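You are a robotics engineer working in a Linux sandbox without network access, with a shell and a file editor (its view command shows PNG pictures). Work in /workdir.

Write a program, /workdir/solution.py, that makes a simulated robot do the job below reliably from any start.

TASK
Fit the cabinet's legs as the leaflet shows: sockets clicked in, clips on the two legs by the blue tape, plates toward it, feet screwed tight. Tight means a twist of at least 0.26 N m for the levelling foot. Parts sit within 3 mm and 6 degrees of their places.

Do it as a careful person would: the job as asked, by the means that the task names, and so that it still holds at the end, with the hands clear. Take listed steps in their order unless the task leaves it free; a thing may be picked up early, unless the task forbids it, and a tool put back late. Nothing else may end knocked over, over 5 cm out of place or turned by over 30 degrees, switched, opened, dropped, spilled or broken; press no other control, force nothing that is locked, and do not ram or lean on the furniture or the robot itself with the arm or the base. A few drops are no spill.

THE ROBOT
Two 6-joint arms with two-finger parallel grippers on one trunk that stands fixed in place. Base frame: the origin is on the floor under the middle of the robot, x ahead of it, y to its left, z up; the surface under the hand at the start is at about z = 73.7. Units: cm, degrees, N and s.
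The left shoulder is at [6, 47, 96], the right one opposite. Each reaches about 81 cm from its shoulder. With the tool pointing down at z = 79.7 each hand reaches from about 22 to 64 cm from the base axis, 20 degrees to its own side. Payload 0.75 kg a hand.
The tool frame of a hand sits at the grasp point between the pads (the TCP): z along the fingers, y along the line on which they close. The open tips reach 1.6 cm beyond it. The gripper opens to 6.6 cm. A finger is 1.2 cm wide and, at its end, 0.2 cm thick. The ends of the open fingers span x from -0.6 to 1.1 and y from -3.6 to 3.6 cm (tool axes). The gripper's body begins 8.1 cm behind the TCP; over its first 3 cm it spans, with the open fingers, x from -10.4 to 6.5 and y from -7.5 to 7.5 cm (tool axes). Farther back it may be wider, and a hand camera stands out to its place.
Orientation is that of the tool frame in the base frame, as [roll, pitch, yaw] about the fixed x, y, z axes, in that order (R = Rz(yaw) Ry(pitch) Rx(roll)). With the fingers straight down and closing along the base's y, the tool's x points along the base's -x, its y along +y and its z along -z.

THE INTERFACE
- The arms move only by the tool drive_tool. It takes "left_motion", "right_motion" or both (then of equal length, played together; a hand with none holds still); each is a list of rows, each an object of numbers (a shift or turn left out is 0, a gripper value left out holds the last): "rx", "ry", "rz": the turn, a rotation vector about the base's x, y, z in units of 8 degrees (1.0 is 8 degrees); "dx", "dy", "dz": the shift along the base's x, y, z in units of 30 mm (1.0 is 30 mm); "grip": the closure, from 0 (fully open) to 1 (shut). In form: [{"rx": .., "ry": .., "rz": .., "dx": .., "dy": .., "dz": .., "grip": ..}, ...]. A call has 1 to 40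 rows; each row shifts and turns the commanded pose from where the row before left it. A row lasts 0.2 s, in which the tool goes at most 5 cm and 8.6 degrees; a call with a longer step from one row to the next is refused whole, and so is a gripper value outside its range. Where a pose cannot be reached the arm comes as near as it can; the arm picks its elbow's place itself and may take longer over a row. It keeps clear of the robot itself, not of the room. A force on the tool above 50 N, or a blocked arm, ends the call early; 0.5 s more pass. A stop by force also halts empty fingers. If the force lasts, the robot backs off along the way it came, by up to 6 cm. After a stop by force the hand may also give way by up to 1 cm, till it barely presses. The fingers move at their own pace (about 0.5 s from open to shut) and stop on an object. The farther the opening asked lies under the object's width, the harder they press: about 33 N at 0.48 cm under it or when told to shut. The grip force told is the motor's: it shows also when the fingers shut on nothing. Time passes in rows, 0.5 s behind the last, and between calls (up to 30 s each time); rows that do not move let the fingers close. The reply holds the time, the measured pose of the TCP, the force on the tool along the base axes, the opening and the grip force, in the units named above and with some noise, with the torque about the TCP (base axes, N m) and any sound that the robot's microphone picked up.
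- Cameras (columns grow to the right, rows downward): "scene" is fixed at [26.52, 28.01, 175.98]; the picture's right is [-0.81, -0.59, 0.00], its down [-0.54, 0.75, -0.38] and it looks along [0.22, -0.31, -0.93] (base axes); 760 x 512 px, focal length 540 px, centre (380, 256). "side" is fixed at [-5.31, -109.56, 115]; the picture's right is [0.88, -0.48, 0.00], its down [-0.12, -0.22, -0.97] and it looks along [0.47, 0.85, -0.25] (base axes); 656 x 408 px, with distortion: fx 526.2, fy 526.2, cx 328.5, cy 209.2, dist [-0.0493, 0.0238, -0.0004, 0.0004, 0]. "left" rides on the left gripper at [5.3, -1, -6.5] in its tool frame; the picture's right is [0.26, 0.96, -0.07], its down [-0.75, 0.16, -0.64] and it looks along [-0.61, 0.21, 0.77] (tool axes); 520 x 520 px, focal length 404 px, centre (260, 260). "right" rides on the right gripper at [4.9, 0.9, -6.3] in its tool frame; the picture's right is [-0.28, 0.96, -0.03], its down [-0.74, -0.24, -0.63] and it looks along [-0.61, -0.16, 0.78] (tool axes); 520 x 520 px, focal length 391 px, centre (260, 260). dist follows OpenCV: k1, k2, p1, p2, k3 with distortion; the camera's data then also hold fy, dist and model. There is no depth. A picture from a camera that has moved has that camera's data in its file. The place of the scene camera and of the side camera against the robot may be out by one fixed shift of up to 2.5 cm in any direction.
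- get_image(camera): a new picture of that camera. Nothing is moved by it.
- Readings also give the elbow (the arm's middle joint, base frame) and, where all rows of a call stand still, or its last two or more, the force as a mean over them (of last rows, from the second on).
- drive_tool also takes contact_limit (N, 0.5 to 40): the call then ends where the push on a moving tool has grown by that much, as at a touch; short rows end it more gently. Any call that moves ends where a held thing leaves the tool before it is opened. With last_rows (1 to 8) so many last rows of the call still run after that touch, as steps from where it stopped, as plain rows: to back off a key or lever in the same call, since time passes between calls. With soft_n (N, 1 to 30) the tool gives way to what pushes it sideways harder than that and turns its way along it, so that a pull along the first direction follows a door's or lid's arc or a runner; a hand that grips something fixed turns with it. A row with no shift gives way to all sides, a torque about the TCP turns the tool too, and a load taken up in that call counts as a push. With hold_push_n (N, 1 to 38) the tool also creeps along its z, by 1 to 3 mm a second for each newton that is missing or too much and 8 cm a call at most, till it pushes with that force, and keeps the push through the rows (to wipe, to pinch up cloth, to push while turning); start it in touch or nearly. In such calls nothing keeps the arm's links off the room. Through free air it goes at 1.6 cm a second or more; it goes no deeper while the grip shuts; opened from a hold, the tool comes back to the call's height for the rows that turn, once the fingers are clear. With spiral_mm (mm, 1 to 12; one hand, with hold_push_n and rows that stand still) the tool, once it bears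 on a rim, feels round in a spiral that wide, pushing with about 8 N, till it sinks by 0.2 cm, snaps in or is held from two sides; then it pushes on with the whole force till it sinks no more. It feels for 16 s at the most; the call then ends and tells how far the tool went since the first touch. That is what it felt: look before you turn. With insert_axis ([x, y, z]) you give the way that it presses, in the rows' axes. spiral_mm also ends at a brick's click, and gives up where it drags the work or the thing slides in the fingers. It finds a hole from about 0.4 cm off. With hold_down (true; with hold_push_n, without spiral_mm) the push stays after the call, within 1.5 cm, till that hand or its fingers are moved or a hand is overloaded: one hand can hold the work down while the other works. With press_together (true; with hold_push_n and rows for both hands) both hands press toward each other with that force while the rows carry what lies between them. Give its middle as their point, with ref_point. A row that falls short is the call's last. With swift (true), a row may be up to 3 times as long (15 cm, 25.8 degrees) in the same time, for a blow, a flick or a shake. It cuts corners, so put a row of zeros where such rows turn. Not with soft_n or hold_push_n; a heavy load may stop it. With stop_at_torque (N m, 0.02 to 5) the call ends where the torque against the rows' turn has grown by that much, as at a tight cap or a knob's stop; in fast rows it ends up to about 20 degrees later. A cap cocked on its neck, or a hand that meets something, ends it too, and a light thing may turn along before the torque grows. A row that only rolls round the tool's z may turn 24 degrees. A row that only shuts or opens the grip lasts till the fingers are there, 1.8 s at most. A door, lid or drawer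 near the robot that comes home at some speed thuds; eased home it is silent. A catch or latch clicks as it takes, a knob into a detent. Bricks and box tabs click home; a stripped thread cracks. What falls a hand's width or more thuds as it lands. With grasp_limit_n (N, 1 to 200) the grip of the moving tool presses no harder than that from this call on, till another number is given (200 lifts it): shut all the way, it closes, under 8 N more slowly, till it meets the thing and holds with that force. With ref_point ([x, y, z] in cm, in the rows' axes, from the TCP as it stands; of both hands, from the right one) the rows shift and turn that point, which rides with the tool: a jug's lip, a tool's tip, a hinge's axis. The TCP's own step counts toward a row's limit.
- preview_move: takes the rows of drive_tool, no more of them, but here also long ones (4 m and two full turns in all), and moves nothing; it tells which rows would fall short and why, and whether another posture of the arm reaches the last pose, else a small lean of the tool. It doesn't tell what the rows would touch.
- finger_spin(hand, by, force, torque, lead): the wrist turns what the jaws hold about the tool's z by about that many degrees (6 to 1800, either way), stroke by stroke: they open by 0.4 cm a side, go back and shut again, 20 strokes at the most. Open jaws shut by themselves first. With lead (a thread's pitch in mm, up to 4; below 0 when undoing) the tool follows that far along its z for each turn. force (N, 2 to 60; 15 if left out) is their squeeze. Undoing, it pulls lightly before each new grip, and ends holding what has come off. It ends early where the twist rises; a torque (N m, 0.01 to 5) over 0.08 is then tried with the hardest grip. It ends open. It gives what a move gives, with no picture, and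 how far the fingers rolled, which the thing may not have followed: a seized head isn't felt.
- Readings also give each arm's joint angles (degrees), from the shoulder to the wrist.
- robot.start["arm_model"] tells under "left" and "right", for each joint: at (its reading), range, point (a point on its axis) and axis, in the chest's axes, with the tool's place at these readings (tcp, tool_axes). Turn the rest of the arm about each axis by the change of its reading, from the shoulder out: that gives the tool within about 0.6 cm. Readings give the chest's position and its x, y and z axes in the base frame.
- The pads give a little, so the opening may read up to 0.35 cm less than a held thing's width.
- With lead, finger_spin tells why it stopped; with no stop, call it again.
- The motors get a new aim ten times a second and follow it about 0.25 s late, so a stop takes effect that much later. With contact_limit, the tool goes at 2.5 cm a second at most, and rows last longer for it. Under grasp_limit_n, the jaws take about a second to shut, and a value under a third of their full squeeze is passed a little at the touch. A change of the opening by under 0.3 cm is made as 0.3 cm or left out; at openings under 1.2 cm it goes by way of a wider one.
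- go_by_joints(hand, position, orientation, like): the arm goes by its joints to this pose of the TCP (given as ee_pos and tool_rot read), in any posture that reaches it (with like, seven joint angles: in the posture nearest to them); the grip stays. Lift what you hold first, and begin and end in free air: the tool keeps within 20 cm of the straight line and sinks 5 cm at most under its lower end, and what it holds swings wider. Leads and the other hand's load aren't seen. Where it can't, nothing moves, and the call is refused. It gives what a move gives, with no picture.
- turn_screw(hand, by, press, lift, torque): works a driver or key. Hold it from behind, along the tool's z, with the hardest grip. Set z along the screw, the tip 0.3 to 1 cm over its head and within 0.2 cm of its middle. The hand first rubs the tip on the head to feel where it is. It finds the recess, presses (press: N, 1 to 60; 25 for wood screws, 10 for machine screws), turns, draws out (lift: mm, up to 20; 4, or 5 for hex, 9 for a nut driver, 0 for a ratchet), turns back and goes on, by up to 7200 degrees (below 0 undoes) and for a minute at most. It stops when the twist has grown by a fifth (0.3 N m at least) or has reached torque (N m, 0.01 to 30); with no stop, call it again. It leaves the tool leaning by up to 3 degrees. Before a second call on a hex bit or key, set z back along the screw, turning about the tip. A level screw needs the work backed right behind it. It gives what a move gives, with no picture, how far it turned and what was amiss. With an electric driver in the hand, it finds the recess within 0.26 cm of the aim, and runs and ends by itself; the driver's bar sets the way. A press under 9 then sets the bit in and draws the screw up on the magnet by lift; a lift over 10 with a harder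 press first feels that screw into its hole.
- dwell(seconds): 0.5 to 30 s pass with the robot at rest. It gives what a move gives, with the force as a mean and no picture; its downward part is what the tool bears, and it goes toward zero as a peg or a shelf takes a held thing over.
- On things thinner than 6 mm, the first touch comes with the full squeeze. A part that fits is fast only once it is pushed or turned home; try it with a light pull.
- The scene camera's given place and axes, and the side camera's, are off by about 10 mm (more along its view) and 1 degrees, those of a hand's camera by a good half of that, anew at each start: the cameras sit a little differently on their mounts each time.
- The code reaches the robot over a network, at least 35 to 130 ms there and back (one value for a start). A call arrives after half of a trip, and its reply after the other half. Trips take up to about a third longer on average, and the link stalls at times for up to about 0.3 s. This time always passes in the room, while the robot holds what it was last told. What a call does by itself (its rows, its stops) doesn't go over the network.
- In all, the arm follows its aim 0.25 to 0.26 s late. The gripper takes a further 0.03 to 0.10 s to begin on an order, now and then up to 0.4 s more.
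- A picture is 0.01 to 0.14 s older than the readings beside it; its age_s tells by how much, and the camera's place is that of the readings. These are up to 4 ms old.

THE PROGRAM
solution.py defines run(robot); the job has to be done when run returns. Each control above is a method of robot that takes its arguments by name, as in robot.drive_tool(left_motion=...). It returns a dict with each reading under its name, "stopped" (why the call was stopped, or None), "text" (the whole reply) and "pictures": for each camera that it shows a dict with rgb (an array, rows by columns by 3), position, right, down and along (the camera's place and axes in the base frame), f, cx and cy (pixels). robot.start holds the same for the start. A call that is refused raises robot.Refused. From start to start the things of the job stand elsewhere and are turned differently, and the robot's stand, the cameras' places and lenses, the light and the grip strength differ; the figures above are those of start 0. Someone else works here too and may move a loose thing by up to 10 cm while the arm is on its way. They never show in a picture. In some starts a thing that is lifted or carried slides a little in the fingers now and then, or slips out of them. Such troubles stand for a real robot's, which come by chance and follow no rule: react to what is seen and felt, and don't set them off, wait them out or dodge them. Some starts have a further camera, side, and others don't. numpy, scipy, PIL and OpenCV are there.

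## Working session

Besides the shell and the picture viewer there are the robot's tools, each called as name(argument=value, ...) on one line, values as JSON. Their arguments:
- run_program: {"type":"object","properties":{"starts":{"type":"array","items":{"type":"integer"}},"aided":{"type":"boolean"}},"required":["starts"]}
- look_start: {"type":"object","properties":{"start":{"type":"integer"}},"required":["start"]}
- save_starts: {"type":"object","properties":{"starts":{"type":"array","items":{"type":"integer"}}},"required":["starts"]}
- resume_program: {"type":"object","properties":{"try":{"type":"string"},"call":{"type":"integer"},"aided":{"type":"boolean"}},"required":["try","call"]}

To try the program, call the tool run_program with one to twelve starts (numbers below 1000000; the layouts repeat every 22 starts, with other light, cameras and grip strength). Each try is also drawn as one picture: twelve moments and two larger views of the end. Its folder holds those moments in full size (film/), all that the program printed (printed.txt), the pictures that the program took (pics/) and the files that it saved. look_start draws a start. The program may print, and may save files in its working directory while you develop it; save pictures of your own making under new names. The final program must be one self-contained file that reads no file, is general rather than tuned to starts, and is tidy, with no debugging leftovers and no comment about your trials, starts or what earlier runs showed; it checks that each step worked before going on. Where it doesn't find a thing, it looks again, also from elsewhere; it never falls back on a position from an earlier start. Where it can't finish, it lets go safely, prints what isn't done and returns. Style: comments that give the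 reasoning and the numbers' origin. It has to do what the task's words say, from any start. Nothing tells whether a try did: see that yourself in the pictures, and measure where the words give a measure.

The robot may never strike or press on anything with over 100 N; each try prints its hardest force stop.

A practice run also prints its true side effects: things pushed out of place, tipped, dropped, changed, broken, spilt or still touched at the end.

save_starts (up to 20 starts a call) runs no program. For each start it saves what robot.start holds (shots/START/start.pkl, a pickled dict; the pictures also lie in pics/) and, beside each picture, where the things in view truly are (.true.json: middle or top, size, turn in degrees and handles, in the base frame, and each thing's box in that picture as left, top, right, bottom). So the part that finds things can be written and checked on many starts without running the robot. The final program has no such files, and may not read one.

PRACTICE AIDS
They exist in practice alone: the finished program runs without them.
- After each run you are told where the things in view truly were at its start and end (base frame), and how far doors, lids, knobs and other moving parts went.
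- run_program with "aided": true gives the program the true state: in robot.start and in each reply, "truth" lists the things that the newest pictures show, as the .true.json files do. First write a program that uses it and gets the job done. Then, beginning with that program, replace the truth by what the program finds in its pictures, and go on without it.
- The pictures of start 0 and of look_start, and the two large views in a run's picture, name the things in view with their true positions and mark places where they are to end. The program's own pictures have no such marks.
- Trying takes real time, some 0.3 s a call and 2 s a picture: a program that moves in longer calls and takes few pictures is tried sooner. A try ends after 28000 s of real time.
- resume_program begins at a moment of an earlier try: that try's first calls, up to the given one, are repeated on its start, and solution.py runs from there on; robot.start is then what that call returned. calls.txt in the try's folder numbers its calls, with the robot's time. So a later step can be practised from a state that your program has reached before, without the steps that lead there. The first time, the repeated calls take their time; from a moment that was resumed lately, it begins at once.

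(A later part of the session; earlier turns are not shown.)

```bash
cd /workdir && ls && wc -l src/*.py && cat build.sh && cat ed.py
```

```text
__pycache__
base0.py
base1.py
build.sh
cal6.py
calfit.py
calstudy.py
dev.py
ed.py
exp
kp.py
lg.sh
mkresume.py
mont.py
mp.py
pics
pv.py
runs
sag.py
shots
solution.py
src
start0
t1.py
t10.py
t11.py
t12.py
t13.py
t14.py
t15.py
t16.py
t17.py
t2.py
t3.py
t4.py
t5.py
t6.py
t7.py
t8.py
t9.py
tools.py
tr.py
v
   121 src/10_geometry.py
   312 src/20_arm.py
   168 src/30_shapes.py
   205 src/40_vision.py
   146 src/45_finding.py
    56 src/50_calibration.py
   372 src/60_bench.py
   383 src/70_handling.py
   411 src/80_job.py
  2174 total
#!/bin/bash
# build.sh dev|final
cd /workdir
if [ "$1" = final ]; then cat src/*.py | grep -v '#DEV' > solution.py; else cat src/*.py exp/hooks.py $2 > solution.py; fi
python3 -m py_compile solution.py
def sub(f,a,b):
    import glob
    f=glob.glob(f'/workdir/src/{f}*')[0] if f[0].isdigit() else f; s=open(f).read(); assert s.count(a)==1,(f,s.count(a),a[:60]); open(f,'w').write(s.replace(a,b))
def span(f,a,z,b):
    """replace from a up to (not including) z"""
    import glob
    f=glob.glob(f'/workdir/src/{f}*')[0] if f[0].isdigit() else f; s=open(f).read(); assert s.count(a)==1,(f,s.count(a),a[:60]); i=s.index(a); j=s.index(z,i+1) if z else len(s); open(f,'w').write(s[:i]+b+s[j:])
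```

```bash
cd /workdir && cat src/10_geometry.py src/20_arm.py
```

```text
import functools
import itertools

import cv2
import numpy as np
from scipy.ndimage import map_coordinates
from scipy.optimize import least_squares
from scipy.spatial.transform import Rotation

# ---------------------------------------------------------------------------
# Geometry. Poses are 4 x 4 matrices; lengths are in cm, angles in degrees.
# ---------------------------------------------------------------------------

UP = np.array([0.0, 0.0, 1.0])
DOWN = np.diag([-1.0, 1.0, -1.0])  # the tool's axes with the fingers straight down
norm = np.linalg.norm
inv = np.linalg.inv


def rot(vector):
    return cv2.Rodrigues(np.radians(np.asarray(vector, float)))[0]


def rotvec(matrix):
    return np.degrees(Rotation.from_matrix(matrix[:3, :3]).as_rotvec())


def rot_y(angle):
    return rot([0, angle, 0])


def rot_z(angle):
    return rot([0, 0, angle])


def frame(position=(0, 0, 0), axes=np.eye(3)):
    pose = np.eye(4)
    pose[:3, :3], pose[:3, 3] = axes, position
    return pose


def upright(position, yaw):
    return frame(position, rot_z(yaw))


def from_six(six):
    return frame(six[:3], rot(six[3:]))


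def to_six(pose):
    return np.r_[pose[:3, 3], rotvec(pose)]


def carry(pose, points):
    return np.asarray(points, float) @ pose[:3, :3].T + pose[:3, 3]


def shifted(pose, shift):
    return frame(pose[:3, 3] + shift, pose[:3, :3])


def raised(pose, height):
    return shifted(pose, UP * height)


def turned(pose, centre, angle):
    """The pose turned about the plumb line through centre."""
    return upright(centre, angle) @ frame(-np.asarray(centre)) @ pose


def spun(pose, angle):
    """The pose turned about its own z."""
    return pose @ upright((0, 0, 0), angle)


def between(a, b, share):
    turn = rotvec(b[:3, :3] @ a[:3, :3].T)
    return frame(a[:3, 3] + (b[:3, 3] - a[:3, 3]) * share, rot(turn * share) @ a[:3, :3])


def heading(vector):
    return float(np.degrees(np.arctan2(vector[1], vector[0])))


def toward(angle):
    return rot_z(angle)[:, 0]


def yaw_of(pose):
    return heading(pose[:3, 0])


def tilt_of(pose):
    return float(np.degrees(np.arccos(np.clip(pose[2, 2], -1, 1))))


def wrap(angle, period=360.0):
    return (angle + period / 2) % period - period / 2


def unit(vector):
    return vector / np.maximum(norm(vector, axis=-1, keepdims=True), 1e-9)


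def leaning(azimuth, lean):
    """Tool axes with the fingers swung up from plumb by lean, toward azimuth."""
    return rot_z(azimuth) @ rot_y(-lean) @ DOWN


class Trouble(Exception):
    """A step that didn't work; its text says which."""


class Stopped(Trouble):
    """A move that the robot ended early."""


class Missing(Trouble):
    """A part that the fingers didn't find between them."""


# ---------------------------------------------------------------------------
# The arms
# ---------------------------------------------------------------------------

JOINTS = [0, 1, 3, 4, 5, 6]  # the third of the seven readings is a joint that can't move
OPENING = 6.6
FINGER_REACH = 1.75  # beyond the TCP, at the openings used here
STRAIGHTEST = 24.0  # least bend of the elbow: straighter, the arm no longer follows its rows
STAND_EDGE = 16.3  # the x behind which, by preview_move, a hand at table height would meet the robot's stand
HAND_CORNERS = np.array([[6.5, 0, -8.1, 1], [4, 7.5, -8.1, 1], [4, -7.5, -8.1, 1], [-10.4, 0, -8.1, 1]]).T
# The servos, measured as command minus reading in slow free moves and in touch:
LINK_WEIGHTS = (7.8, 6.9, 8.8)  # N: upper arm, forearm, hand
SAG = np.array([0, 0.165, 0.17, 0.4, 0.4, 0])  # degrees per N m of that weight
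STICTION = np.array([0.28, 0.05, 0.4, 0.15, 0.15, 0.29])  # degrees; see Arm.stiction
STIFFNESS = np.array([0.75, 4.6, 4.0, 1.4, 1.4, 0.18])  # N m per degree


class Link:
    """The robot, its newest readings and the sounds heard."""

    def __init__(self, robot):
        self.robot, self.last, self.heard = robot, robot.start, ""

    def call(self, control, **arguments):
        self.last = getattr(self.robot, control)(**arguments)
        self.heard += " ".join(line for line in self.last["text"].lower().split("\n")
                               if not line.startswith(("left", "right", "chest", "t:")))
        return self.last

    def picture(self, camera):
        return self.robot.get_image(camera=camera)["pictures"][camera]


class Arm:
    """One arm: its kinematics as read and as they truly are, and moves that allow for its soft joints."""

    def __init__(self, link, side):
        self.link, self.side = link, side
        start = link.robot.start
        model = start["arm_model"][side]
        points = np.array(model["point"]) + np.round(start["chest position"], 1)
        self.shoulder = points[1]
        upper, fore = points[3] - points[1], points[5] - points[3]
        self.lengths = norm(upper), norm(fore), norm(np.subtract(model["tcp"], model["point"][5]))
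        self.crook = np.degrees(np.arccos(unit(upper) @ unit(fore))) - model["at"][3]
        self.sense = np.sign(model["axis"][0][2])  # the left arm counts its three rolls backward
        self.limits = np.array(model["range"])[JOINTS]
        self.bracket = inv(self.forward(np.array(model["at"])[JOINTS])) @ camera_pose(start["pictures"][side])
        self.upper_ray = unit(np.array([0, -start["pictures"][side]["cy"], start["pictures"][side]["f"]]))
        # What calibration finds: the joints' zero errors, the arm's true base, the camera's true seat.
        self.zero, self.base, self.mount = np.zeros(6), np.eye(4), self.bracket
        self.command = self.forward(self.q)  # rows are relative, so their sum is kept here
        self.trim = np.zeros(6)  # what the servo model misses; learnt while settling
        self.drift = np.zeros(6)  # the way in which each joint was last driven
        self.load = None  # the thing in the fingers, with its pose in the tool's frame

    # Kinematics

    def chain(self, q):
        """The tool's pose, and each joint's axis and a point on it."""
        waist = rot_z(self.sense * q[0])
        elbow = self.shoulder + waist @ rot_y(q[1] - self.crook)[:, 2] * self.lengths[0]
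        fore = waist @ rot_y(q[1] + q[2]) @ rot_z(self.sense * q[3])
        wrist = elbow + fore[:, 2] * self.lengths[1]
        hand = fore @ rot_y(q[4]) @ rot_z(self.sense * q[5])
        axes = [UP * self.sense, waist[:, 1], waist[:, 1],
                fore[:, 2] * self.sense, fore[:, 1], hand[:, 2] * self.sense]
        points = [self.shoulder, self.shoulder, elbow, wrist, wrist, wrist]
        return frame(wrist + hand[:, 2] * self.lengths[2], hand), np.array(axes), np.array(points)

    def forward(self, q):
        return self.chain(q)[0]

    def span(self, bend):
        upper, fore, _ = self.lengths
        return np.sqrt(upper ** 2 + fore ** 2 + 2 * upper * fore * np.cos(np.radians(bend)))

    def wrist(self, poses):
        """From the shoulder to the wrist, at one true pose of the tool or many."""
        return poses[..., :3, 3] - poses[..., :3, 2] * self.lengths[2] - carry(self.base, self.shoulder)

    def slack(self, poses):
        """How much farther the arm could stretch."""
        return self.span(STRAIGHTEST) - norm(self.wrist(poses), axis=-1)

    def strain(self, poses, most_twist=120.0, spare=1.0):
        """How unwelcome poses are: leaning, twisted, stretched. It is infinite where the arm can't go.

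        Plans keep some spare, so that they stay possible when a closer look shifts them."""
        wrist, fingers, slack = self.wrist(poses), poses[..., :3, 2], self.slack(poses)
        out = np.arctan2(wrist[..., 1], wrist[..., 0])
        slant, fold = np.arccos(unit(wrist)[..., 2]), np.arccos(np.minimum(norm(wrist, axis=-1) / self.span(0), 1))
        fore, under = (np.stack([np.sin(drop) * np.cos(out), np.sin(drop) * np.sin(out), np.cos(drop)], axis=-1)
                       for drop in (slant + fold, slant + fold + np.pi / 2))
        pitch = np.degrees(np.arccos(np.clip((fore * fingers).sum(axis=-1), -1, 1)))
        twist = np.abs(wrap(np.degrees(np.arctan2(poses[..., 1, 1], poses[..., 0, 1]) - out) - 90))
        lean = np.degrees(np.arccos(np.clip(-fingers[..., 2], -1, 1)))
        bent = (pitch > 17 + 5 * spare) & (pitch < 120 - 3 * spare)  # a straight wrist is singular
        bent &= ((under * fingers).sum(axis=-1) > -0.1) & (np.degrees(slant - fold) + self.crook < self.limits[1, 1])
        nearest = (poses[..., 0, :] @ HAND_CORNERS).min(axis=-1)
        possible = (slack > 0.1 + 0.5 * spare) & bent & (twist < most_twist) & (nearest > STAND_EDGE + spare)
        return np.where(possible, lean / 12 + (twist / 70) ** 2 + 0.7 * np.maximum(2.5 - slack, 0), np.inf)

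    def eased(self, pose):
        """The pose, leaning outward as much more as it takes to reach it."""
        for _ in range(20):
            if self.slack(pose) > 0.3:
                break
            pose = frame(pose[:3, 3], rot(toward(self.outward(pose[:3, 3]) - 90) * 1.5) @ pose[:3, :3])
        return pose

    def joints(self, pose):
        """The readings at which the tool truly has this pose, or comes nearest to it."""
        pose = inv(self.base) @ pose
        upper, fore, hand = self.lengths
        wrist = pose[:3, 3] - pose[:3, 2] * hand - self.shoulder
        span = min(norm(wrist), self.span(STRAIGHTEST - 1))
        bend = np.arccos((span ** 2 - upper ** 2 - fore ** 2) / (2 * upper * fore))
        rise = np.arctan2(norm(wrist[:2]), wrist[2]) - np.arctan2(fore * np.sin(bend), upper + fore * np.cos(bend))
        waist = heading(wrist)
        rest = (rot_z(waist) @ rot_y(np.degrees(rise + bend))).T @ pose[:3, :3]
        roll, pitch = heading(rest[:, 2]), tilt_of(rest)
        spin = yaw_of((rot_z(roll) @ rot_y(pitch)).T @ rest)
        return np.array([self.sense * waist, np.degrees(rise) + self.crook, np.degrees(bend) - self.crook,
                         self.sense * roll, pitch, self.sense * spin]) - self.zero

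    def outward(self, point):
        return heading(point[:2] - self.shoulder[:2])

    def wound(self, pose, axis):
        """How far the hand is turned about a plumb axis, from facing outward."""
        return wrap(heading(pose[:3, 1]) - 90 - self.outward(axis))

    def looking(self, axes, target, distance):
        """The tool pose that shows the target amid the part of the picture that the fingers leave free."""
        eye = self.mount[:3, 3]
        tips, rim = unit(UP * FINGER_REACH - eye), self.mount[:3, :3] @ self.upper_ray
        ray = unit(rim + (tips - rim) * max(0.62, 0.3 / norm(tips - rim)))  # a part spans up to 0.5 radians
        return frame(target - axes @ (eye + ray * distance), axes)

    # Readings

    def reading(self, name):
        return np.array(self.link.last[f"{self.side}_{name}"], float)

    @property
    def q(self):
        """The joints. They are told to 0.1 degree (1 mm at the tool), so the finer pose reading refines them."""
        q = self.reading("joint angles")[JOINTS]
        pose, axes, points = self.chain(q)
        read = Rotation.from_euler("xyz", self.reading("tool_rot"), degrees=True).as_matrix()
        rates = np.vstack([5 * np.radians(np.cross(axes, pose[:3, 3] - points)).T, axes.T, np.eye(6)])
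        gaps = np.r_[5 * (self.reading("ee_pos") - pose[:3, 3]), rotvec(read @ pose[:3, :3].T), np.zeros(6)]
        return q + np.linalg.lstsq(rates, gaps, rcond=None)[0]

    @property
    def tool(self):
        return self.base @ self.forward(self.q + self.zero)

    @property
    def gap(self):
        return float(self.reading("finger_gap"))

    @property
    def empty(self):
        return self.gap < 0.8

    @property
    def twist(self):
        """The clockwise torque on what the fingers hold; about their axis, only the last joint's friction is in it."""
        return float(-self.reading("torque") @ self.tool[:3, 2] / -self.tool[2, 2])

    # The servos

    def weight_torques(self, q):
        pose, axes, points = self.chain(q)
        middles = [(points[1] + points[2]) / 2, (points[2] + points[3]) / 2, 0.55 * points[3] + 0.45 * pose[:3, 3]]
        torques = np.zeros(6)
        for middle, weight, count in zip(middles, LINK_WEIGHTS, (2, 3, 6)):
            torques[:count] -= weight * np.cross(axes, middle - points)[:count, 2] / 100
        return torques

    def aim(self, q, drift):
        """The joint command that comes to rest at q when driven the ways of drift."""
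        torques = self.weight_torques(q)
        stiction = STICTION + [0, 0.095 * abs(torques[1]), 0, 0, 0, 0]  # the shoulder's grows with its load
        return q - SAG * torques + stiction * drift + self.trim

    def lead(self, q, force):
        """How far the command has to lie beyond the joints for the tool to exert this force."""
        pose, axes, points = self.chain(q)
        return np.cross(axes, pose[:3, 3] - points) @ force / 100 / STIFFNESS

    def rows(self, commands, grip=None, swift=False):
        rows = []
        for q in commands:
            first, goal = self.command, self.forward(q)
            turn = norm(rotvec(goal[:3, :3] @ first[:3, :3].T)) / (3 if swift else 1)
            count = int(max(norm(goal[:3, 3] - first[:3, 3]) / 4.9, turn / 8.4)) + 1  # a row's limits
            for i in range(count):
                pose = between(first, goal, (i + 1) / count)
                step = np.r_[(pose[:3, 3] - self.command[:3, 3]) / 3,
                             rotvec(pose[:3, :3] @ self.command[:3, :3].T) / 8]
                rows.append(dict(zip(("dx", "dy", "dz", "rx", "ry", "rz"), step.tolist())))
                self.command = pose
        if grip is not None:
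            rows[0]["grip"] = closure(grip)
        return rows

    def drive(self, rows, **options):
        for first in range(0, len(rows), 40):
            reply = self.link.call("drive_tool", **{f"{self.side}_motion": rows[first:first + 40]}, **options)
            if reply["stopped"]:
                self.command = None
                raise Stopped(f"the {self.side} arm was stopped ({reply['stopped']})")

    def play(self, commands, grip=None, **options):
        self.drive(self.rows(commands, grip, options.get("swift")), **options)

    def track(self, poses, push=0.0, way=-UP):
        """Joint commands along true poses, with a push. Each joint is led by its stiction the way it has to go."""
        commands, last = [], self.q
        for pose in poses:
            q = self.joints(pose)
            moves = np.abs(q - last) > 0.06
            self.drift = np.where(moves, np.sign(q - last), self.drift * 0.6)
            last = np.where(moves, q, last)
            commands.append(self.aim(q, self.drift) + self.lead(q, way * push))
        return commands

    def path(self, goals, pace):
        """Poses, one a row, on straight lines through the goals; pace (cm a row) eases off at both ends."""
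        poses = [self.tool] + list(goals)
        lengths = [max(norm(b[:3, 3] - a[:3, 3]), norm(rotvec(b @ inv(a))) * pace / 7.5, 1e-3)
                   for a, b in zip(poses, poses[1:])]
        marks = np.r_[0, np.cumsum(lengths)]
        count = int(marks[-1] / pace) + 3
        steps = np.minimum(np.minimum(np.arange(count) + 1, (count - np.arange(count)) ** 1.5 / 2.5), 2)
        places = np.interp(np.cumsum(steps) / steps.sum() * marks[-1], marks, np.arange(len(poses)))
        legs = np.minimum(places.astype(int), len(goals) - 1)
        return [between(poses[i], poses[i + 1], place - i) for i, place in zip(legs, places)]

    def sweep(self, a, b):
        """Poses on the line from a to b, turning as the joints would, so never through the wrist's stop."""
        first, last = self.joints(a), self.joints(b)
        return [self.eased(frame(between(a, b, share)[:3, 3],
                                 (self.base @ self.forward(first + (last - first) * share + self.zero))[:3, :3]))
                for share in np.linspace(0, 1, 7)]

    # Moves

    def move(self, *goals, pace=3.5, grip=None, **options):
        self.play(self.track(self.path(goals, pace)), grip, **options)
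        gap = to_six(inv(self.forward(self.q)) @ self.command)
        if norm(gap[:3]) > 9 or norm(gap[3:]) > 20:  # twice what sag and stiction open up
            self.command = None
            raise Trouble(f"the {self.side} arm didn't follow")

    def settle(self, goal, within=0.06, point=(0, 0, 0), tries=8):
        """Works the tool's point to within that many cm of its goal, sideways, and tells whether it got there.

        Only in free air."""
        target = self.joints(goal)
        for attempt in range(tries + 1):
            tool, miss = self.tool, target - self.q
            off = carry(goal, point) - carry(tool, point)
            self.trim = np.clip(self.trim + 0.6 * np.clip(miss, -1, 1) * np.abs(self.drift), -1.2, 1.2)
            near = max(norm(off[:2]), abs(off[2]) / 2.5, norm(rotvec(goal @ inv(tool))) / 10) < within
            if near or attempt == tries:
                return near
            self.drift = np.sign(miss) * (np.abs(miss) > np.array([0.5, 1.5, 1.0, 1.7, 1.7, 4.0]) * within)
            self.play([self.aim(target, self.drift)])

    def jump(self, goal):
        """Goes to a true pose by an absolute order, after which the command is known exactly."""
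        pose = self.forward(self.aim(self.joints(goal), 0))
        angles = Rotation.from_matrix(pose[:3, :3]).as_euler("xyz", degrees=True)
        self.link.call("go_by_joints", hand=self.side, position=pose[:3, 3].tolist(), orientation=angles.tolist(),
                       like=np.insert(self.joints(goal), 2, 0).tolist())
        self.command = pose

    def push(self, pose, force):
        """Bears straight down with that many newtons, where the tool is at or near the pose."""
        q = self.joints(pose)
        self.drift = np.clip(self.lead(q, -UP * force) / 0.3, -1, 1)
        self.play([self.aim(q, self.drift) + self.lead(q, -UP * force)] * 2)

    def relax(self):
        """Takes the force off whatever the tool touches, so that nothing springs when the fingers open."""
        self.drift = np.zeros(6)
        self.play([self.aim(self.q, 0)] * 2)

        self.drive([{"grip": closure(opening)}, {"dx": 0.0}])

    def back_off(self):
        """Rises 3 cm by plain rows, then makes the command known again; a stopped call leaves it unknown."""
        self.drive([{"dz": 0.2}] * 5)
        self.trim = np.zeros(6)
        self.jump(self.eased(self.tool))


def closure(opening):
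    return float(np.clip(1 - opening / OPENING, 0, 1))


def camera_pose(picture):
    axes = np.array([picture["right"], picture["down"], picture["along"]], float).T
    return frame(picture["position"], Rotation.from_matrix(axes).as_matrix())
```

```bash
cd /workdir && cat src/60_bench.py
```

```text
# ---------------------------------------------------------------------------
# The bench: what is where, and the looks that keep this true
# ---------------------------------------------------------------------------

KIT = {"socket": 4, "leg": 4, "clip": 2, "foot": 4}
# The least likeness in the scene picture, where clutter reaches 0.7 (0.4 for the clip's thin outline).
SURE = {"socket": 0.78, "leg": 0.72, "clip": 0.42, "foot": 0.8}
PANEL_DOUBT = (1.0, 1.0, 0.05, 0.2, 0.2, 3.0)


@functools.lru_cache
def hand_points(opening):
    """Points on the hand's underside: the fingers, the cross that its body forms, the camera."""
    half, points = opening / 2, []
    for share in np.linspace(0, 1, 12):
        width, thickness = 0.6 + 1.9 * share, min(0.3 + 4.8 * share, 4.2)
        finger = oblong(-width, width, half, half + thickness, 1.8 - 9.9 * share)
        points += [finger, finger * [1, -1, 1]]
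    body = [oblong(-4, 4, -7.5, 7.5, -8.1), oblong(-10.4, 6.5, -2.5, 2.5, -8.1), oblong(4, 6.8, -2.3, 2.3, -5.4)]
    return np.vstack(points + [along(face, 1.2)[0] for face in body])


class Bench:
    def __init__(self, robot):
        self.link = Link(robot)
        self.arms = [Arm(self.link, side) for side in ("left", "right")]
        self.shapes, self.panel, self.edge, self.scene_pose = None, None, None, None
        self.blocks, self.loose = {}, []
        self.fitted = {corner: {} for corner in CORNERS}  # by kind, with poses in the panel's frame

    @property
    def scale(self):
        return self.panel.shape.scale

    @property
    def table(self):
        return self.panel.place[2] - PANEL[2] * self.scale

    @property
    def boards(self):
        return [self.panel] + list(self.blocks.values())

    def stack(self, corner):
        return {kind: thing.at(self.panel.pose @ thing.pose) for kind, thing in self.fitted[corner].items()}

    def parts(self, but_near=None):
        """All parts on the bench, or those that aren't at or under the given point."""
        parts = self.loose + [thing for corner in CORNERS for thing in self.stack(corner).values()]
        return [part for part in parts
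                if but_near is None or norm((part.place - but_near)[:2]) > 2.5 or part.place[2] > but_near[2] + 4]

    def missing(self, kind):
        """How many parts of this kind aren't known to be on the bench or in a hand."""
        known = self.parts() + [arm.load for arm in self.arms if arm.load]
        return KIT[kind] - sum(part.kind == kind for part in known)

    def clutter(self):
        """What spoils the outline of a dark load by lying behind it."""
        return self.parts() + [Thing(self.shapes["print"], self.panel.pose)]

    def arm_for(self, corner):
        return self.arms["right" in corner]

    def nearer_arm(self, place):
        return min(self.arms, key=lambda arm: norm(arm.shoulder - place))

    def seat(self, kind, corner):
        """Where a part belongs, in the panel's frame."""
        height = {"socket": 0, "foot": self.shapes["socket"].height + self.shapes["leg"].height}
        return frame(np.array(CORNERS[corner]) * self.scale + UP * height.get(kind, self.shapes["socket"].height))

    def standing(self, kind, place, yaw, tilt=0):
        """A loose part with its middle over this place. Upright, it is in its block, or else on its stem."""
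        board = next((board for board in self.boards if board.outside(place) < 0), None)
        sunk = tilt == 0 and board is not None and board.kind == HOMES.get(kind)
        part = Thing(self.shapes[kind], frame(axes=rot_z(yaw) @ rot([tilt, 0, 0])), sunk)
        level = (board.place[2] if board else self.table) - np.vstack(part.bodies)[:, 2].min()
        return part.at(shifted(part.pose, [*(place[:2] - part.middle[:2]), level]))

    def settled(self, part):
        """A part that was seen from afar, where its height hardly shows, brought to rest on what is under it."""
        if not part.fallen:
            return self.standing(part.kind, part.middle, yaw_of(part.pose))
        return self.standing(part.kind, part.middle, heading(part.pose[:3, 2]) + 90, tilt_of(part.pose))

    # Getting about

    def room(self, pose, opening, at=None, load=None):
        """How far the hand and its load stay from everything, apart from what is at the point where they work."""
        hand = hand_points(min(opening, OPENING))
        points = carry(pose, np.vstack([hand] + ([body[::4] for body in load.bodies] if load else [])))
        body = carry(pose, hand[hand[:, 2] < -5])
        gaps = [other.clearance(points) for other in self.parts(but_near=at) if norm((other.pose - pose)[:2, 3]) < 22]
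        for board in self.boards:
            some = points if at is None or board.outside(at) > 0 else body
            gaps.append(np.maximum(board.outside(some), some[:, 2] - board.place[2]))
        return min(np.concatenate(gaps + [body[:, 2] - self.table]))

    def travel(self, arm, goal, grip=None):
        """Goes up, over everything near the way, and down to the goal, with the other arm out of the way."""
        for other in self.arms:
            if other is not arm and norm(other.tool[:3, 3] - self.rest(other)[:3, 3]) > 6:
                self.fly(other, self.rest(other))
        self.fly(arm, goal, grip)

    def fly(self, arm, goal, grip=None):
        here = arm.tool
        way = np.linspace(here[:2, 3], goal[:2, 3], 30)
        tops = [part.top[2] for part in self.parts() if norm(way - part.place[:2], axis=1).min() < 11]
        hang = norm(carry(arm.load.pose, -UP * arm.load.shape.stem)) if arm.load else 2.0
        level = max(tops + [TABLE_GUESS + 4]) + hang + 2.5
        if norm(way[-1] - way[0]) < 0.4:
            level = 0
        first, last = (arm.eased(raised(pose, max(level - pose[2, 3], 0))) for pose in (here, goal))
        # A load goes slowly, so that it wouldn't fly off the table if it slipped out.
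        arm.move(*arm.sweep(first, last), arm.eased(goal), pace=2.0 if arm.load else 4.3, grip=grip)

    @staticmethod
    def rest(arm):
        """Before its own shoulder, where it hides nothing from the scene camera."""
        return frame(arm.shoulder + [19, np.sign(arm.shoulder[1]) * 4, 5], DOWN)

    def park(self):
        for arm in self.arms:
            if arm.command is None:
                arm.back_off()
            if norm(arm.tool[:3, 3] - self.rest(arm)[:3, 3]) > 3:
                self.fly(arm, self.rest(arm))

    # Looking

    def view(self, arm, margin=0.06):
        return View(self.link.picture(arm.side), arm.tool @ arm.mount, finger_bodies(arm.tool, arm.gap, margin))

    def look_at(self, arm, part, axes, distance=13.0):
        """A view of the whole part, with the tool's axes as given, from no nearer than the open hand has room."""
        for further in range(30):
            pose = arm.looking(axes, part.middle, distance + part.shape.height / 2 + further)
            axes = arm.eased(pose)[:3, :3]
            if pose[2, 3] > part.top[2] + 3.5 and arm.slack(pose) > 0.3 and self.room(pose, OPENING) > 1.2:
                break
        self.travel(arm, pose, OPENING)
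        return self.view(arm)

    def calibrate(self):
        self.park()
        picture = self.link.picture("scene")
        scene = View(picture, camera_pose(picture))
        rough, middle = panel_by_its_tape(scene), np.array([np.mean(WORK_AREA), 0, TABLE_GUESS])
        for arm in self.arms:
            if rough is None:
                self.travel(arm, arm.looking(leaning(arm.outward(middle), 0), middle, 55), OPENING)
                rough = panel_by_its_tape(self.view(arm, 0.7))
        if rough is None:
            raise Trouble("the panel isn't to be seen")
        calibration = Calibration(self.arms, *rough)
        calibration.misses(calibration.values)
        for arm in self.arms:
            sights = 0
            for look in LOOKS:
                self.travel(arm, look_pose(arm, calibration.panel, look), OPENING)
                view = self.view(arm, 0.7)
                radius, turn = (10, 9) if sights == 0 else (5, 6)
                fit = find_panel(view, calibration.panel, radius, turn, (4, 4, 3, 4, 4, 5))
                log("cal", arm.side, look, fit, to_six(inv(calibration.panel.pose) @ fit.pose))  #DEV
                if fit.support > 0.85 and fit.count > 70:
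                    calibration.add(arm, view, fit)
                    sights += 1
            if sights < 6:
                raise Trouble(f"the {arm.side} hand can't make out the panel")
        log("calibrated", calibration.values, calibration.misses(calibration.values)[41:].std())  #DEV
        if calibration.misses(calibration.values).std() > 3:
            raise Trouble("the looks at the panel disagree")
        self.panel = calibration.panel
        self.shapes = make_shapes(self.scale)
        # With the panel known, the scene camera's own error shows.
        guesses = [self.panel.at(spun(raised(self.panel.pose, height), turn))
                   for height in (-3, 0, 3) for turn in (-2, 0, 2)]
        pose = (peaks(scene, guesses, grid(8, 0.3), 2.0, scene.mask([]), 1) or [self.panel.pose])[0]
        fit = Fit(scene, self.panel.at(pose), (3, 3, 3, 1, 1, 1), (6, 4, 3, 2, 2))
        self.scene_pose = self.panel.pose @ inv(fit.pose) @ scene.pose

    def note_panel(self, pose):
        pose = upright([*pose[:2, 3], self.panel.place[2]], yaw_of(pose))
        for part in self.loose:
            if self.panel.outside(part.place) < 0:
                part.pose = pose @ inv(self.panel.pose) @ part.pose
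        self.panel = self.panel.at(pose)

    def survey(self):
        """Finds the panel, the blocks and all loose parts anew, in the scene picture."""
        self.park()
        view = View(self.link.picture("scene"), self.scene_pose)
        known = [part for part in self.loose if part.kind == "socket"]
        # Those that were put on the panel are kept, as a pale one hardly shows there from so far.
        self.loose = [part for part in self.loose if self.panel.outside(part.middle) < 0]
        fit = Fit(view, self.panel, PANEL_DOUBT, (4, 3, 2), self.parts())
        rough = panel_by_its_tape(view) if fit.support < 0.8 else None
        if rough:
            self.note_panel(rough[0])
            fit = Fit(view, self.panel, PANEL_DOUBT, (8, 5, 3, 2), self.parts())
        if fit.support < 0.6:
            raise Trouble("the panel isn't to be seen")
        self.note_panel(fit.pose)
        if self.edge is None:
            self.edge = table_edge(view, self.table, self.panel)
        found = []
        for kind in ("socket", "clip", "leg", "foot"):  # a socket's hole is like a leg, a clip like a foot
            level = self.table + (BOARDS[HOMES[kind]][2] * self.scale if kind in HOMES else 0)
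            guess = Thing(self.shapes[kind], frame([np.mean(WORK_AREA), 0, level]))
            most = len(found) + self.missing(kind)
            for mark, fit in spot(view, guess, 66, 12) if len(found) < most else []:
                new = self.unknown(view, fit.thing, self.parts()) and not near_any(fit.thing, found)
                if mark > SURE[kind] and new and len(found) < most:
                    found.append(fit.thing)
        for name in set(HOMES.values()):
            unseen = Thing(self.shapes[name], frame(UP * (self.table + BOARDS[name][2] * self.scale)))
            inside = [part for part in found if HOMES.get(part.kind) == name and self.panel.outside(part.place) > 0]
            block = find_block(view, self.blocks.pop(name, unseen), inside, found)
            if block:
                self.blocks[name] = block
        for thing in found:
            pixel, yaw = view.project(thing.top)[None], yaw_of(thing.pose)
            part = self.standing(thing.kind, thing.place, yaw)
            if part.sunk:
                yaw = yaw_of(self.blocks[HOMES[thing.kind]].pose)
            elif part.kind == "socket" and known:
                yaw += quarter_turns(part, min(known, key=lambda other: norm(other.place - part.place)))
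            self.loose.append(self.standing(thing.kind, view.on_level(pixel, part.top[2])[0], yaw))
        log("survey", self.edge[0, 3], yaw_of(self.edge), *self.boards, *self.loose)  #DEV

    def sight(self, view, guess, radius, least):
        """The guessed part within about radius, however it rests, if it has this share of a sure likeness; or None."""
        others, close = [part for part in self.parts() if part is not guess], radius < 2
        tilts = [] if close and guess.sunk else RESTS[guess.kind]  # in its block it can't have fallen
        guesses = [guess] + [self.standing(guess.kind, guess.middle, 0, tilt)
                             for tilt in tilts if abs(tilt - tilt_of(guess.pose)) > 14]
        doubt = LEVEL_DOUBT if close and not guess.fallen else FALLEN_DOUBT
        fits = [fit for thing in guesses for mark, fit in spot(view, thing, radius, 1 if close else 8, others, doubt)
                if mark + fit.closeness > least * SURE[guess.kind] + 0.55
                and (close or self.unknown(view, fit.thing, others))]
        best = min(fits, key=lambda fit: norm(fit.thing.middle - guess.middle) - 60 * fit.closeness, default=None)
        log("  sight", *[x for fit in fits for x in (fit, fit.closeness, int(tilt_of(fit.pose)))])  #DEV
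        return best and best.thing

    def unknown(self, view, thing, others):
        """Whether a thing that was spotted is on the table, and isn't one of the others."""
        behind = view.read(view.mask(bodies_of(others)), view.project(thing.middle if thing.fallen else thing.top))
        return carry(inv(self.edge), thing.place)[0] > -2 and not behind and not near_any(thing, others)

    def search(self, kind, near=None):
        """Looks for a part that the scene picture doesn't show, with each hand over its side of the table."""
        places = [arm.shoulder + [ahead, -np.sign(arm.shoulder[1]) * inward, 0] for arm in self.arms
                  for ahead, inward in ((36, 0), (55, 0), (54, 22), (36, 22), (34, 42), (50, 42))]
        if near is not None:
            places = [near] + sorted(places, key=lambda place: norm((place - near)[:2]))
        for place in places:
            arm, part = self.nearer_arm(place), self.standing(kind, place, 0)
            for distance, radius in ((32.0, 15.0), (18.0, 1.9)):  # a second look confirms the first
                view = self.look_at(arm, part, leaning(arm.outward(part.place), 0), distance)
                part = self.sight(view, part, radius, 0.85)
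                log("  search", place, part)  #DEV
                if part is None:
                    break
                part = self.settled(part)
            else:
                self.loose.append(part)
                return part
        raise Trouble(f"no loose {kind} is to be seen")

    def see_panel(self, view, others=()):
        """The panel's pose just as this view has it, so with the view's own small errors."""
        others = self.parts() + list(others)
        pose = self.with_sockets(view, Fit(view, self.panel, PANEL_DOUBT, (14, 8, 5, 3, 3), others), others, 0)
        if pose is None:
            pose = self.with_sockets(view, find_panel(view, self.panel, 3, 6, PANEL_DOUBT, others), others, 50)
        if pose is None:
            raise Trouble("the panel isn't where it was")
        self.note_panel(pose)
        return pose

    def with_sockets(self, view, fit, others, least):
        """Refines a fit of the panel by the sockets on it; from near by, they tell more than its edge.

        Gives None if the picture speaks against it, or confirms fewer than the least number of points."""
        pose, weight, pull = fit.pose, fit.weight + np.diag(1 / np.square(PANEL_DOUBT)), np.zeros(6)
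        fits = [fit]
        for stack in self.fitted.values():
            if "socket" in stack:
                socket = stack["socket"].at(pose @ stack["socket"].pose)
                rest = [other for other in others if other.kind != "socket" or norm(other.place - socket.place) > 4]
                fit = max((Fit(view, socket, PANEL_DOUBT, reaches, rest, about=pose)
                           for reaches in ((14, 8, 5, 3, 3), (30, 20, 12, 6, 3, 3))), key=lambda fit: fit.closeness)
                fits.append(fit)
                if fit.support > 0.75:
                    weight = weight + fit.weight
                    pull += fit.weight @ to_six(inv(pose) @ fit.pose @ inv(stack["socket"].pose))
        pose = pose @ from_six(np.linalg.solve(weight, pull))
        log("  panel", *[f for f in fits if f.count], to_six(inv(self.panel.pose) @ pose), self.panel.at(pose))  #DEV
        if fits[0].support > 0.8 and fits[0].count > 60:  # so much of the panel itself is proof enough
            fits = fits[:1]
        confirmed = sum(fit.support * fit.count for fit in fits)
        count = sum(fit.count for fit in fits if fit.count >= 12)
        return pose if confirmed >= max(0.7 * count, least) else None

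    def look_with_load(self, arm, tool, target):
        """Goes near the tool pose, to where the load doesn't hide the target, and sees the load and the panel.

        A dark load shows well only with the bare panel behind it."""
        view, best = View(self.link.robot.start["pictures"][arm.side], tool), (-np.inf, None)
        bodies = bodies_of(self.clutter())
        ahead = unit(np.cross(tool[:3, 1], UP))
        least = min(self.room(raised(tool, 2.0), arm.gap, target, arm.load) - 0.2, 1.5)
        for forward, sideways, height in itertools.product((-6, -3, 0, 3), (-8, -5.5, -3, 0, 3, 5.5, 8), (3, 6, 9)):
            pose = shifted(tool, ahead * forward + tool[:3, 1] * sideways + UP * height)
            load = arm.load.at(pose @ arm.load.pose)
            view.pose = pose @ arm.mount
            hidden = view.mask(finger_bodies(pose, arm.gap, 0.1) + load.bodies, 6)
            worth = -view.read(hidden, view.project(target + disc(2.4, 0))).mean()
            if load.shape.tint == DARK:
                pixels = view.project(carry(load.pose, disc(2.0, -load.shape.stem)))
                off_panel = self.panel.outside(view.on_level(pixels, self.panel.place[2])) > 0
                worth -= 2 * np.mean(off_panel | view.read(view.mask(bodies), pixels))
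            worth -= 0.03 * norm([forward, sideways, height]) + max(1 - arm.slack(pose), 0)
            if worth > best[0]:  # the way on from there is straight
                room = min(self.room(between(pose, raised(tool, 2.0), share), arm.gap, target, arm.load)
                           for share in (0, 0.3, 0.6))
                best = max(best, (worth - 3 * max(least - room, 0), pose), key=lambda pair: pair[0])
        self.travel(arm, best[1])
        self.check_load(arm)
        view = self.view(arm)
        self.see_load(arm, view)
        return view, self.see_panel(view)

    @staticmethod
    def check_load(arm):
        if arm.empty:
            raise Trouble(f"the {arm.load.kind} slipped out of the fingers")

    def see_load(self, arm, view):
        """Finds how the part lies in the fingers, where it may have slid or swung."""
        load = arm.load.at(arm.tool @ arm.load.pose)
        up, across = load.pose[:3, 2], arm.tool[:3, 1]
        ahead = unit(np.cross(across, up))
        grip = frame(carry(load.pose, UP * GRIPS[load.kind][0] * self.scale), np.c_[ahead, np.cross(up, ahead), up])
        turns = FLUTE_TURNS if load.kind in ("foot", "clip") else [0]
        others = self.clutter() if load.shape.tint == DARK else []
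        load.sunk = load.kind == "leg"  # its tenon is left out until the body is found

        def best_fit(poses):
            return max((Fit(view, load.at(spun(pose, turn)), (0.3, 0.15, 0.3, 1.5, 4.0, 4.0), (12, 8, 5, 3, 3),
                            others, pose @ inv(load.pose) @ grip) for pose in poses for turn in turns),
                       key=lambda fit: fit.closeness)

        fit = best_fit([load.pose])
        if fit.support < 0.85:
            swung = [load.at(grip @ frame(axes=rot_y(angle)) @ inv(grip) @ load.pose) for angle in range(-24, 25, 4)]
            slides = grid(1.5, 0.1) @ np.array([ahead, up, across])
            poses = [pose for guess in swung for pose in peaks(view, [guess], slides, 3.5, view.mask(view.cover), 1)]
            moved = best_fit(poses + [raised(load.pose, -drop) for drop in (0.3, 0.6, 0.9)])
            if moved.closeness > fit.closeness + 0.08:
                fit = moved
        if load.kind == "leg":
            load.sunk = False
            fit = best_fit([spun(fit.pose, tenon_turn(view, fit.thing, others))])
        log("  load", fit, to_six(inv(grip) @ fit.pose @ inv(load.pose) @ grip), fit.thing)  #DEV
        if fit.support < 0.6:
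            raise Trouble(f"the {load.kind} can't be made out in the fingers")
        arm.load = load.at(inv(arm.tool) @ fit.pose)
        view.cover += fit.thing.bodies
```

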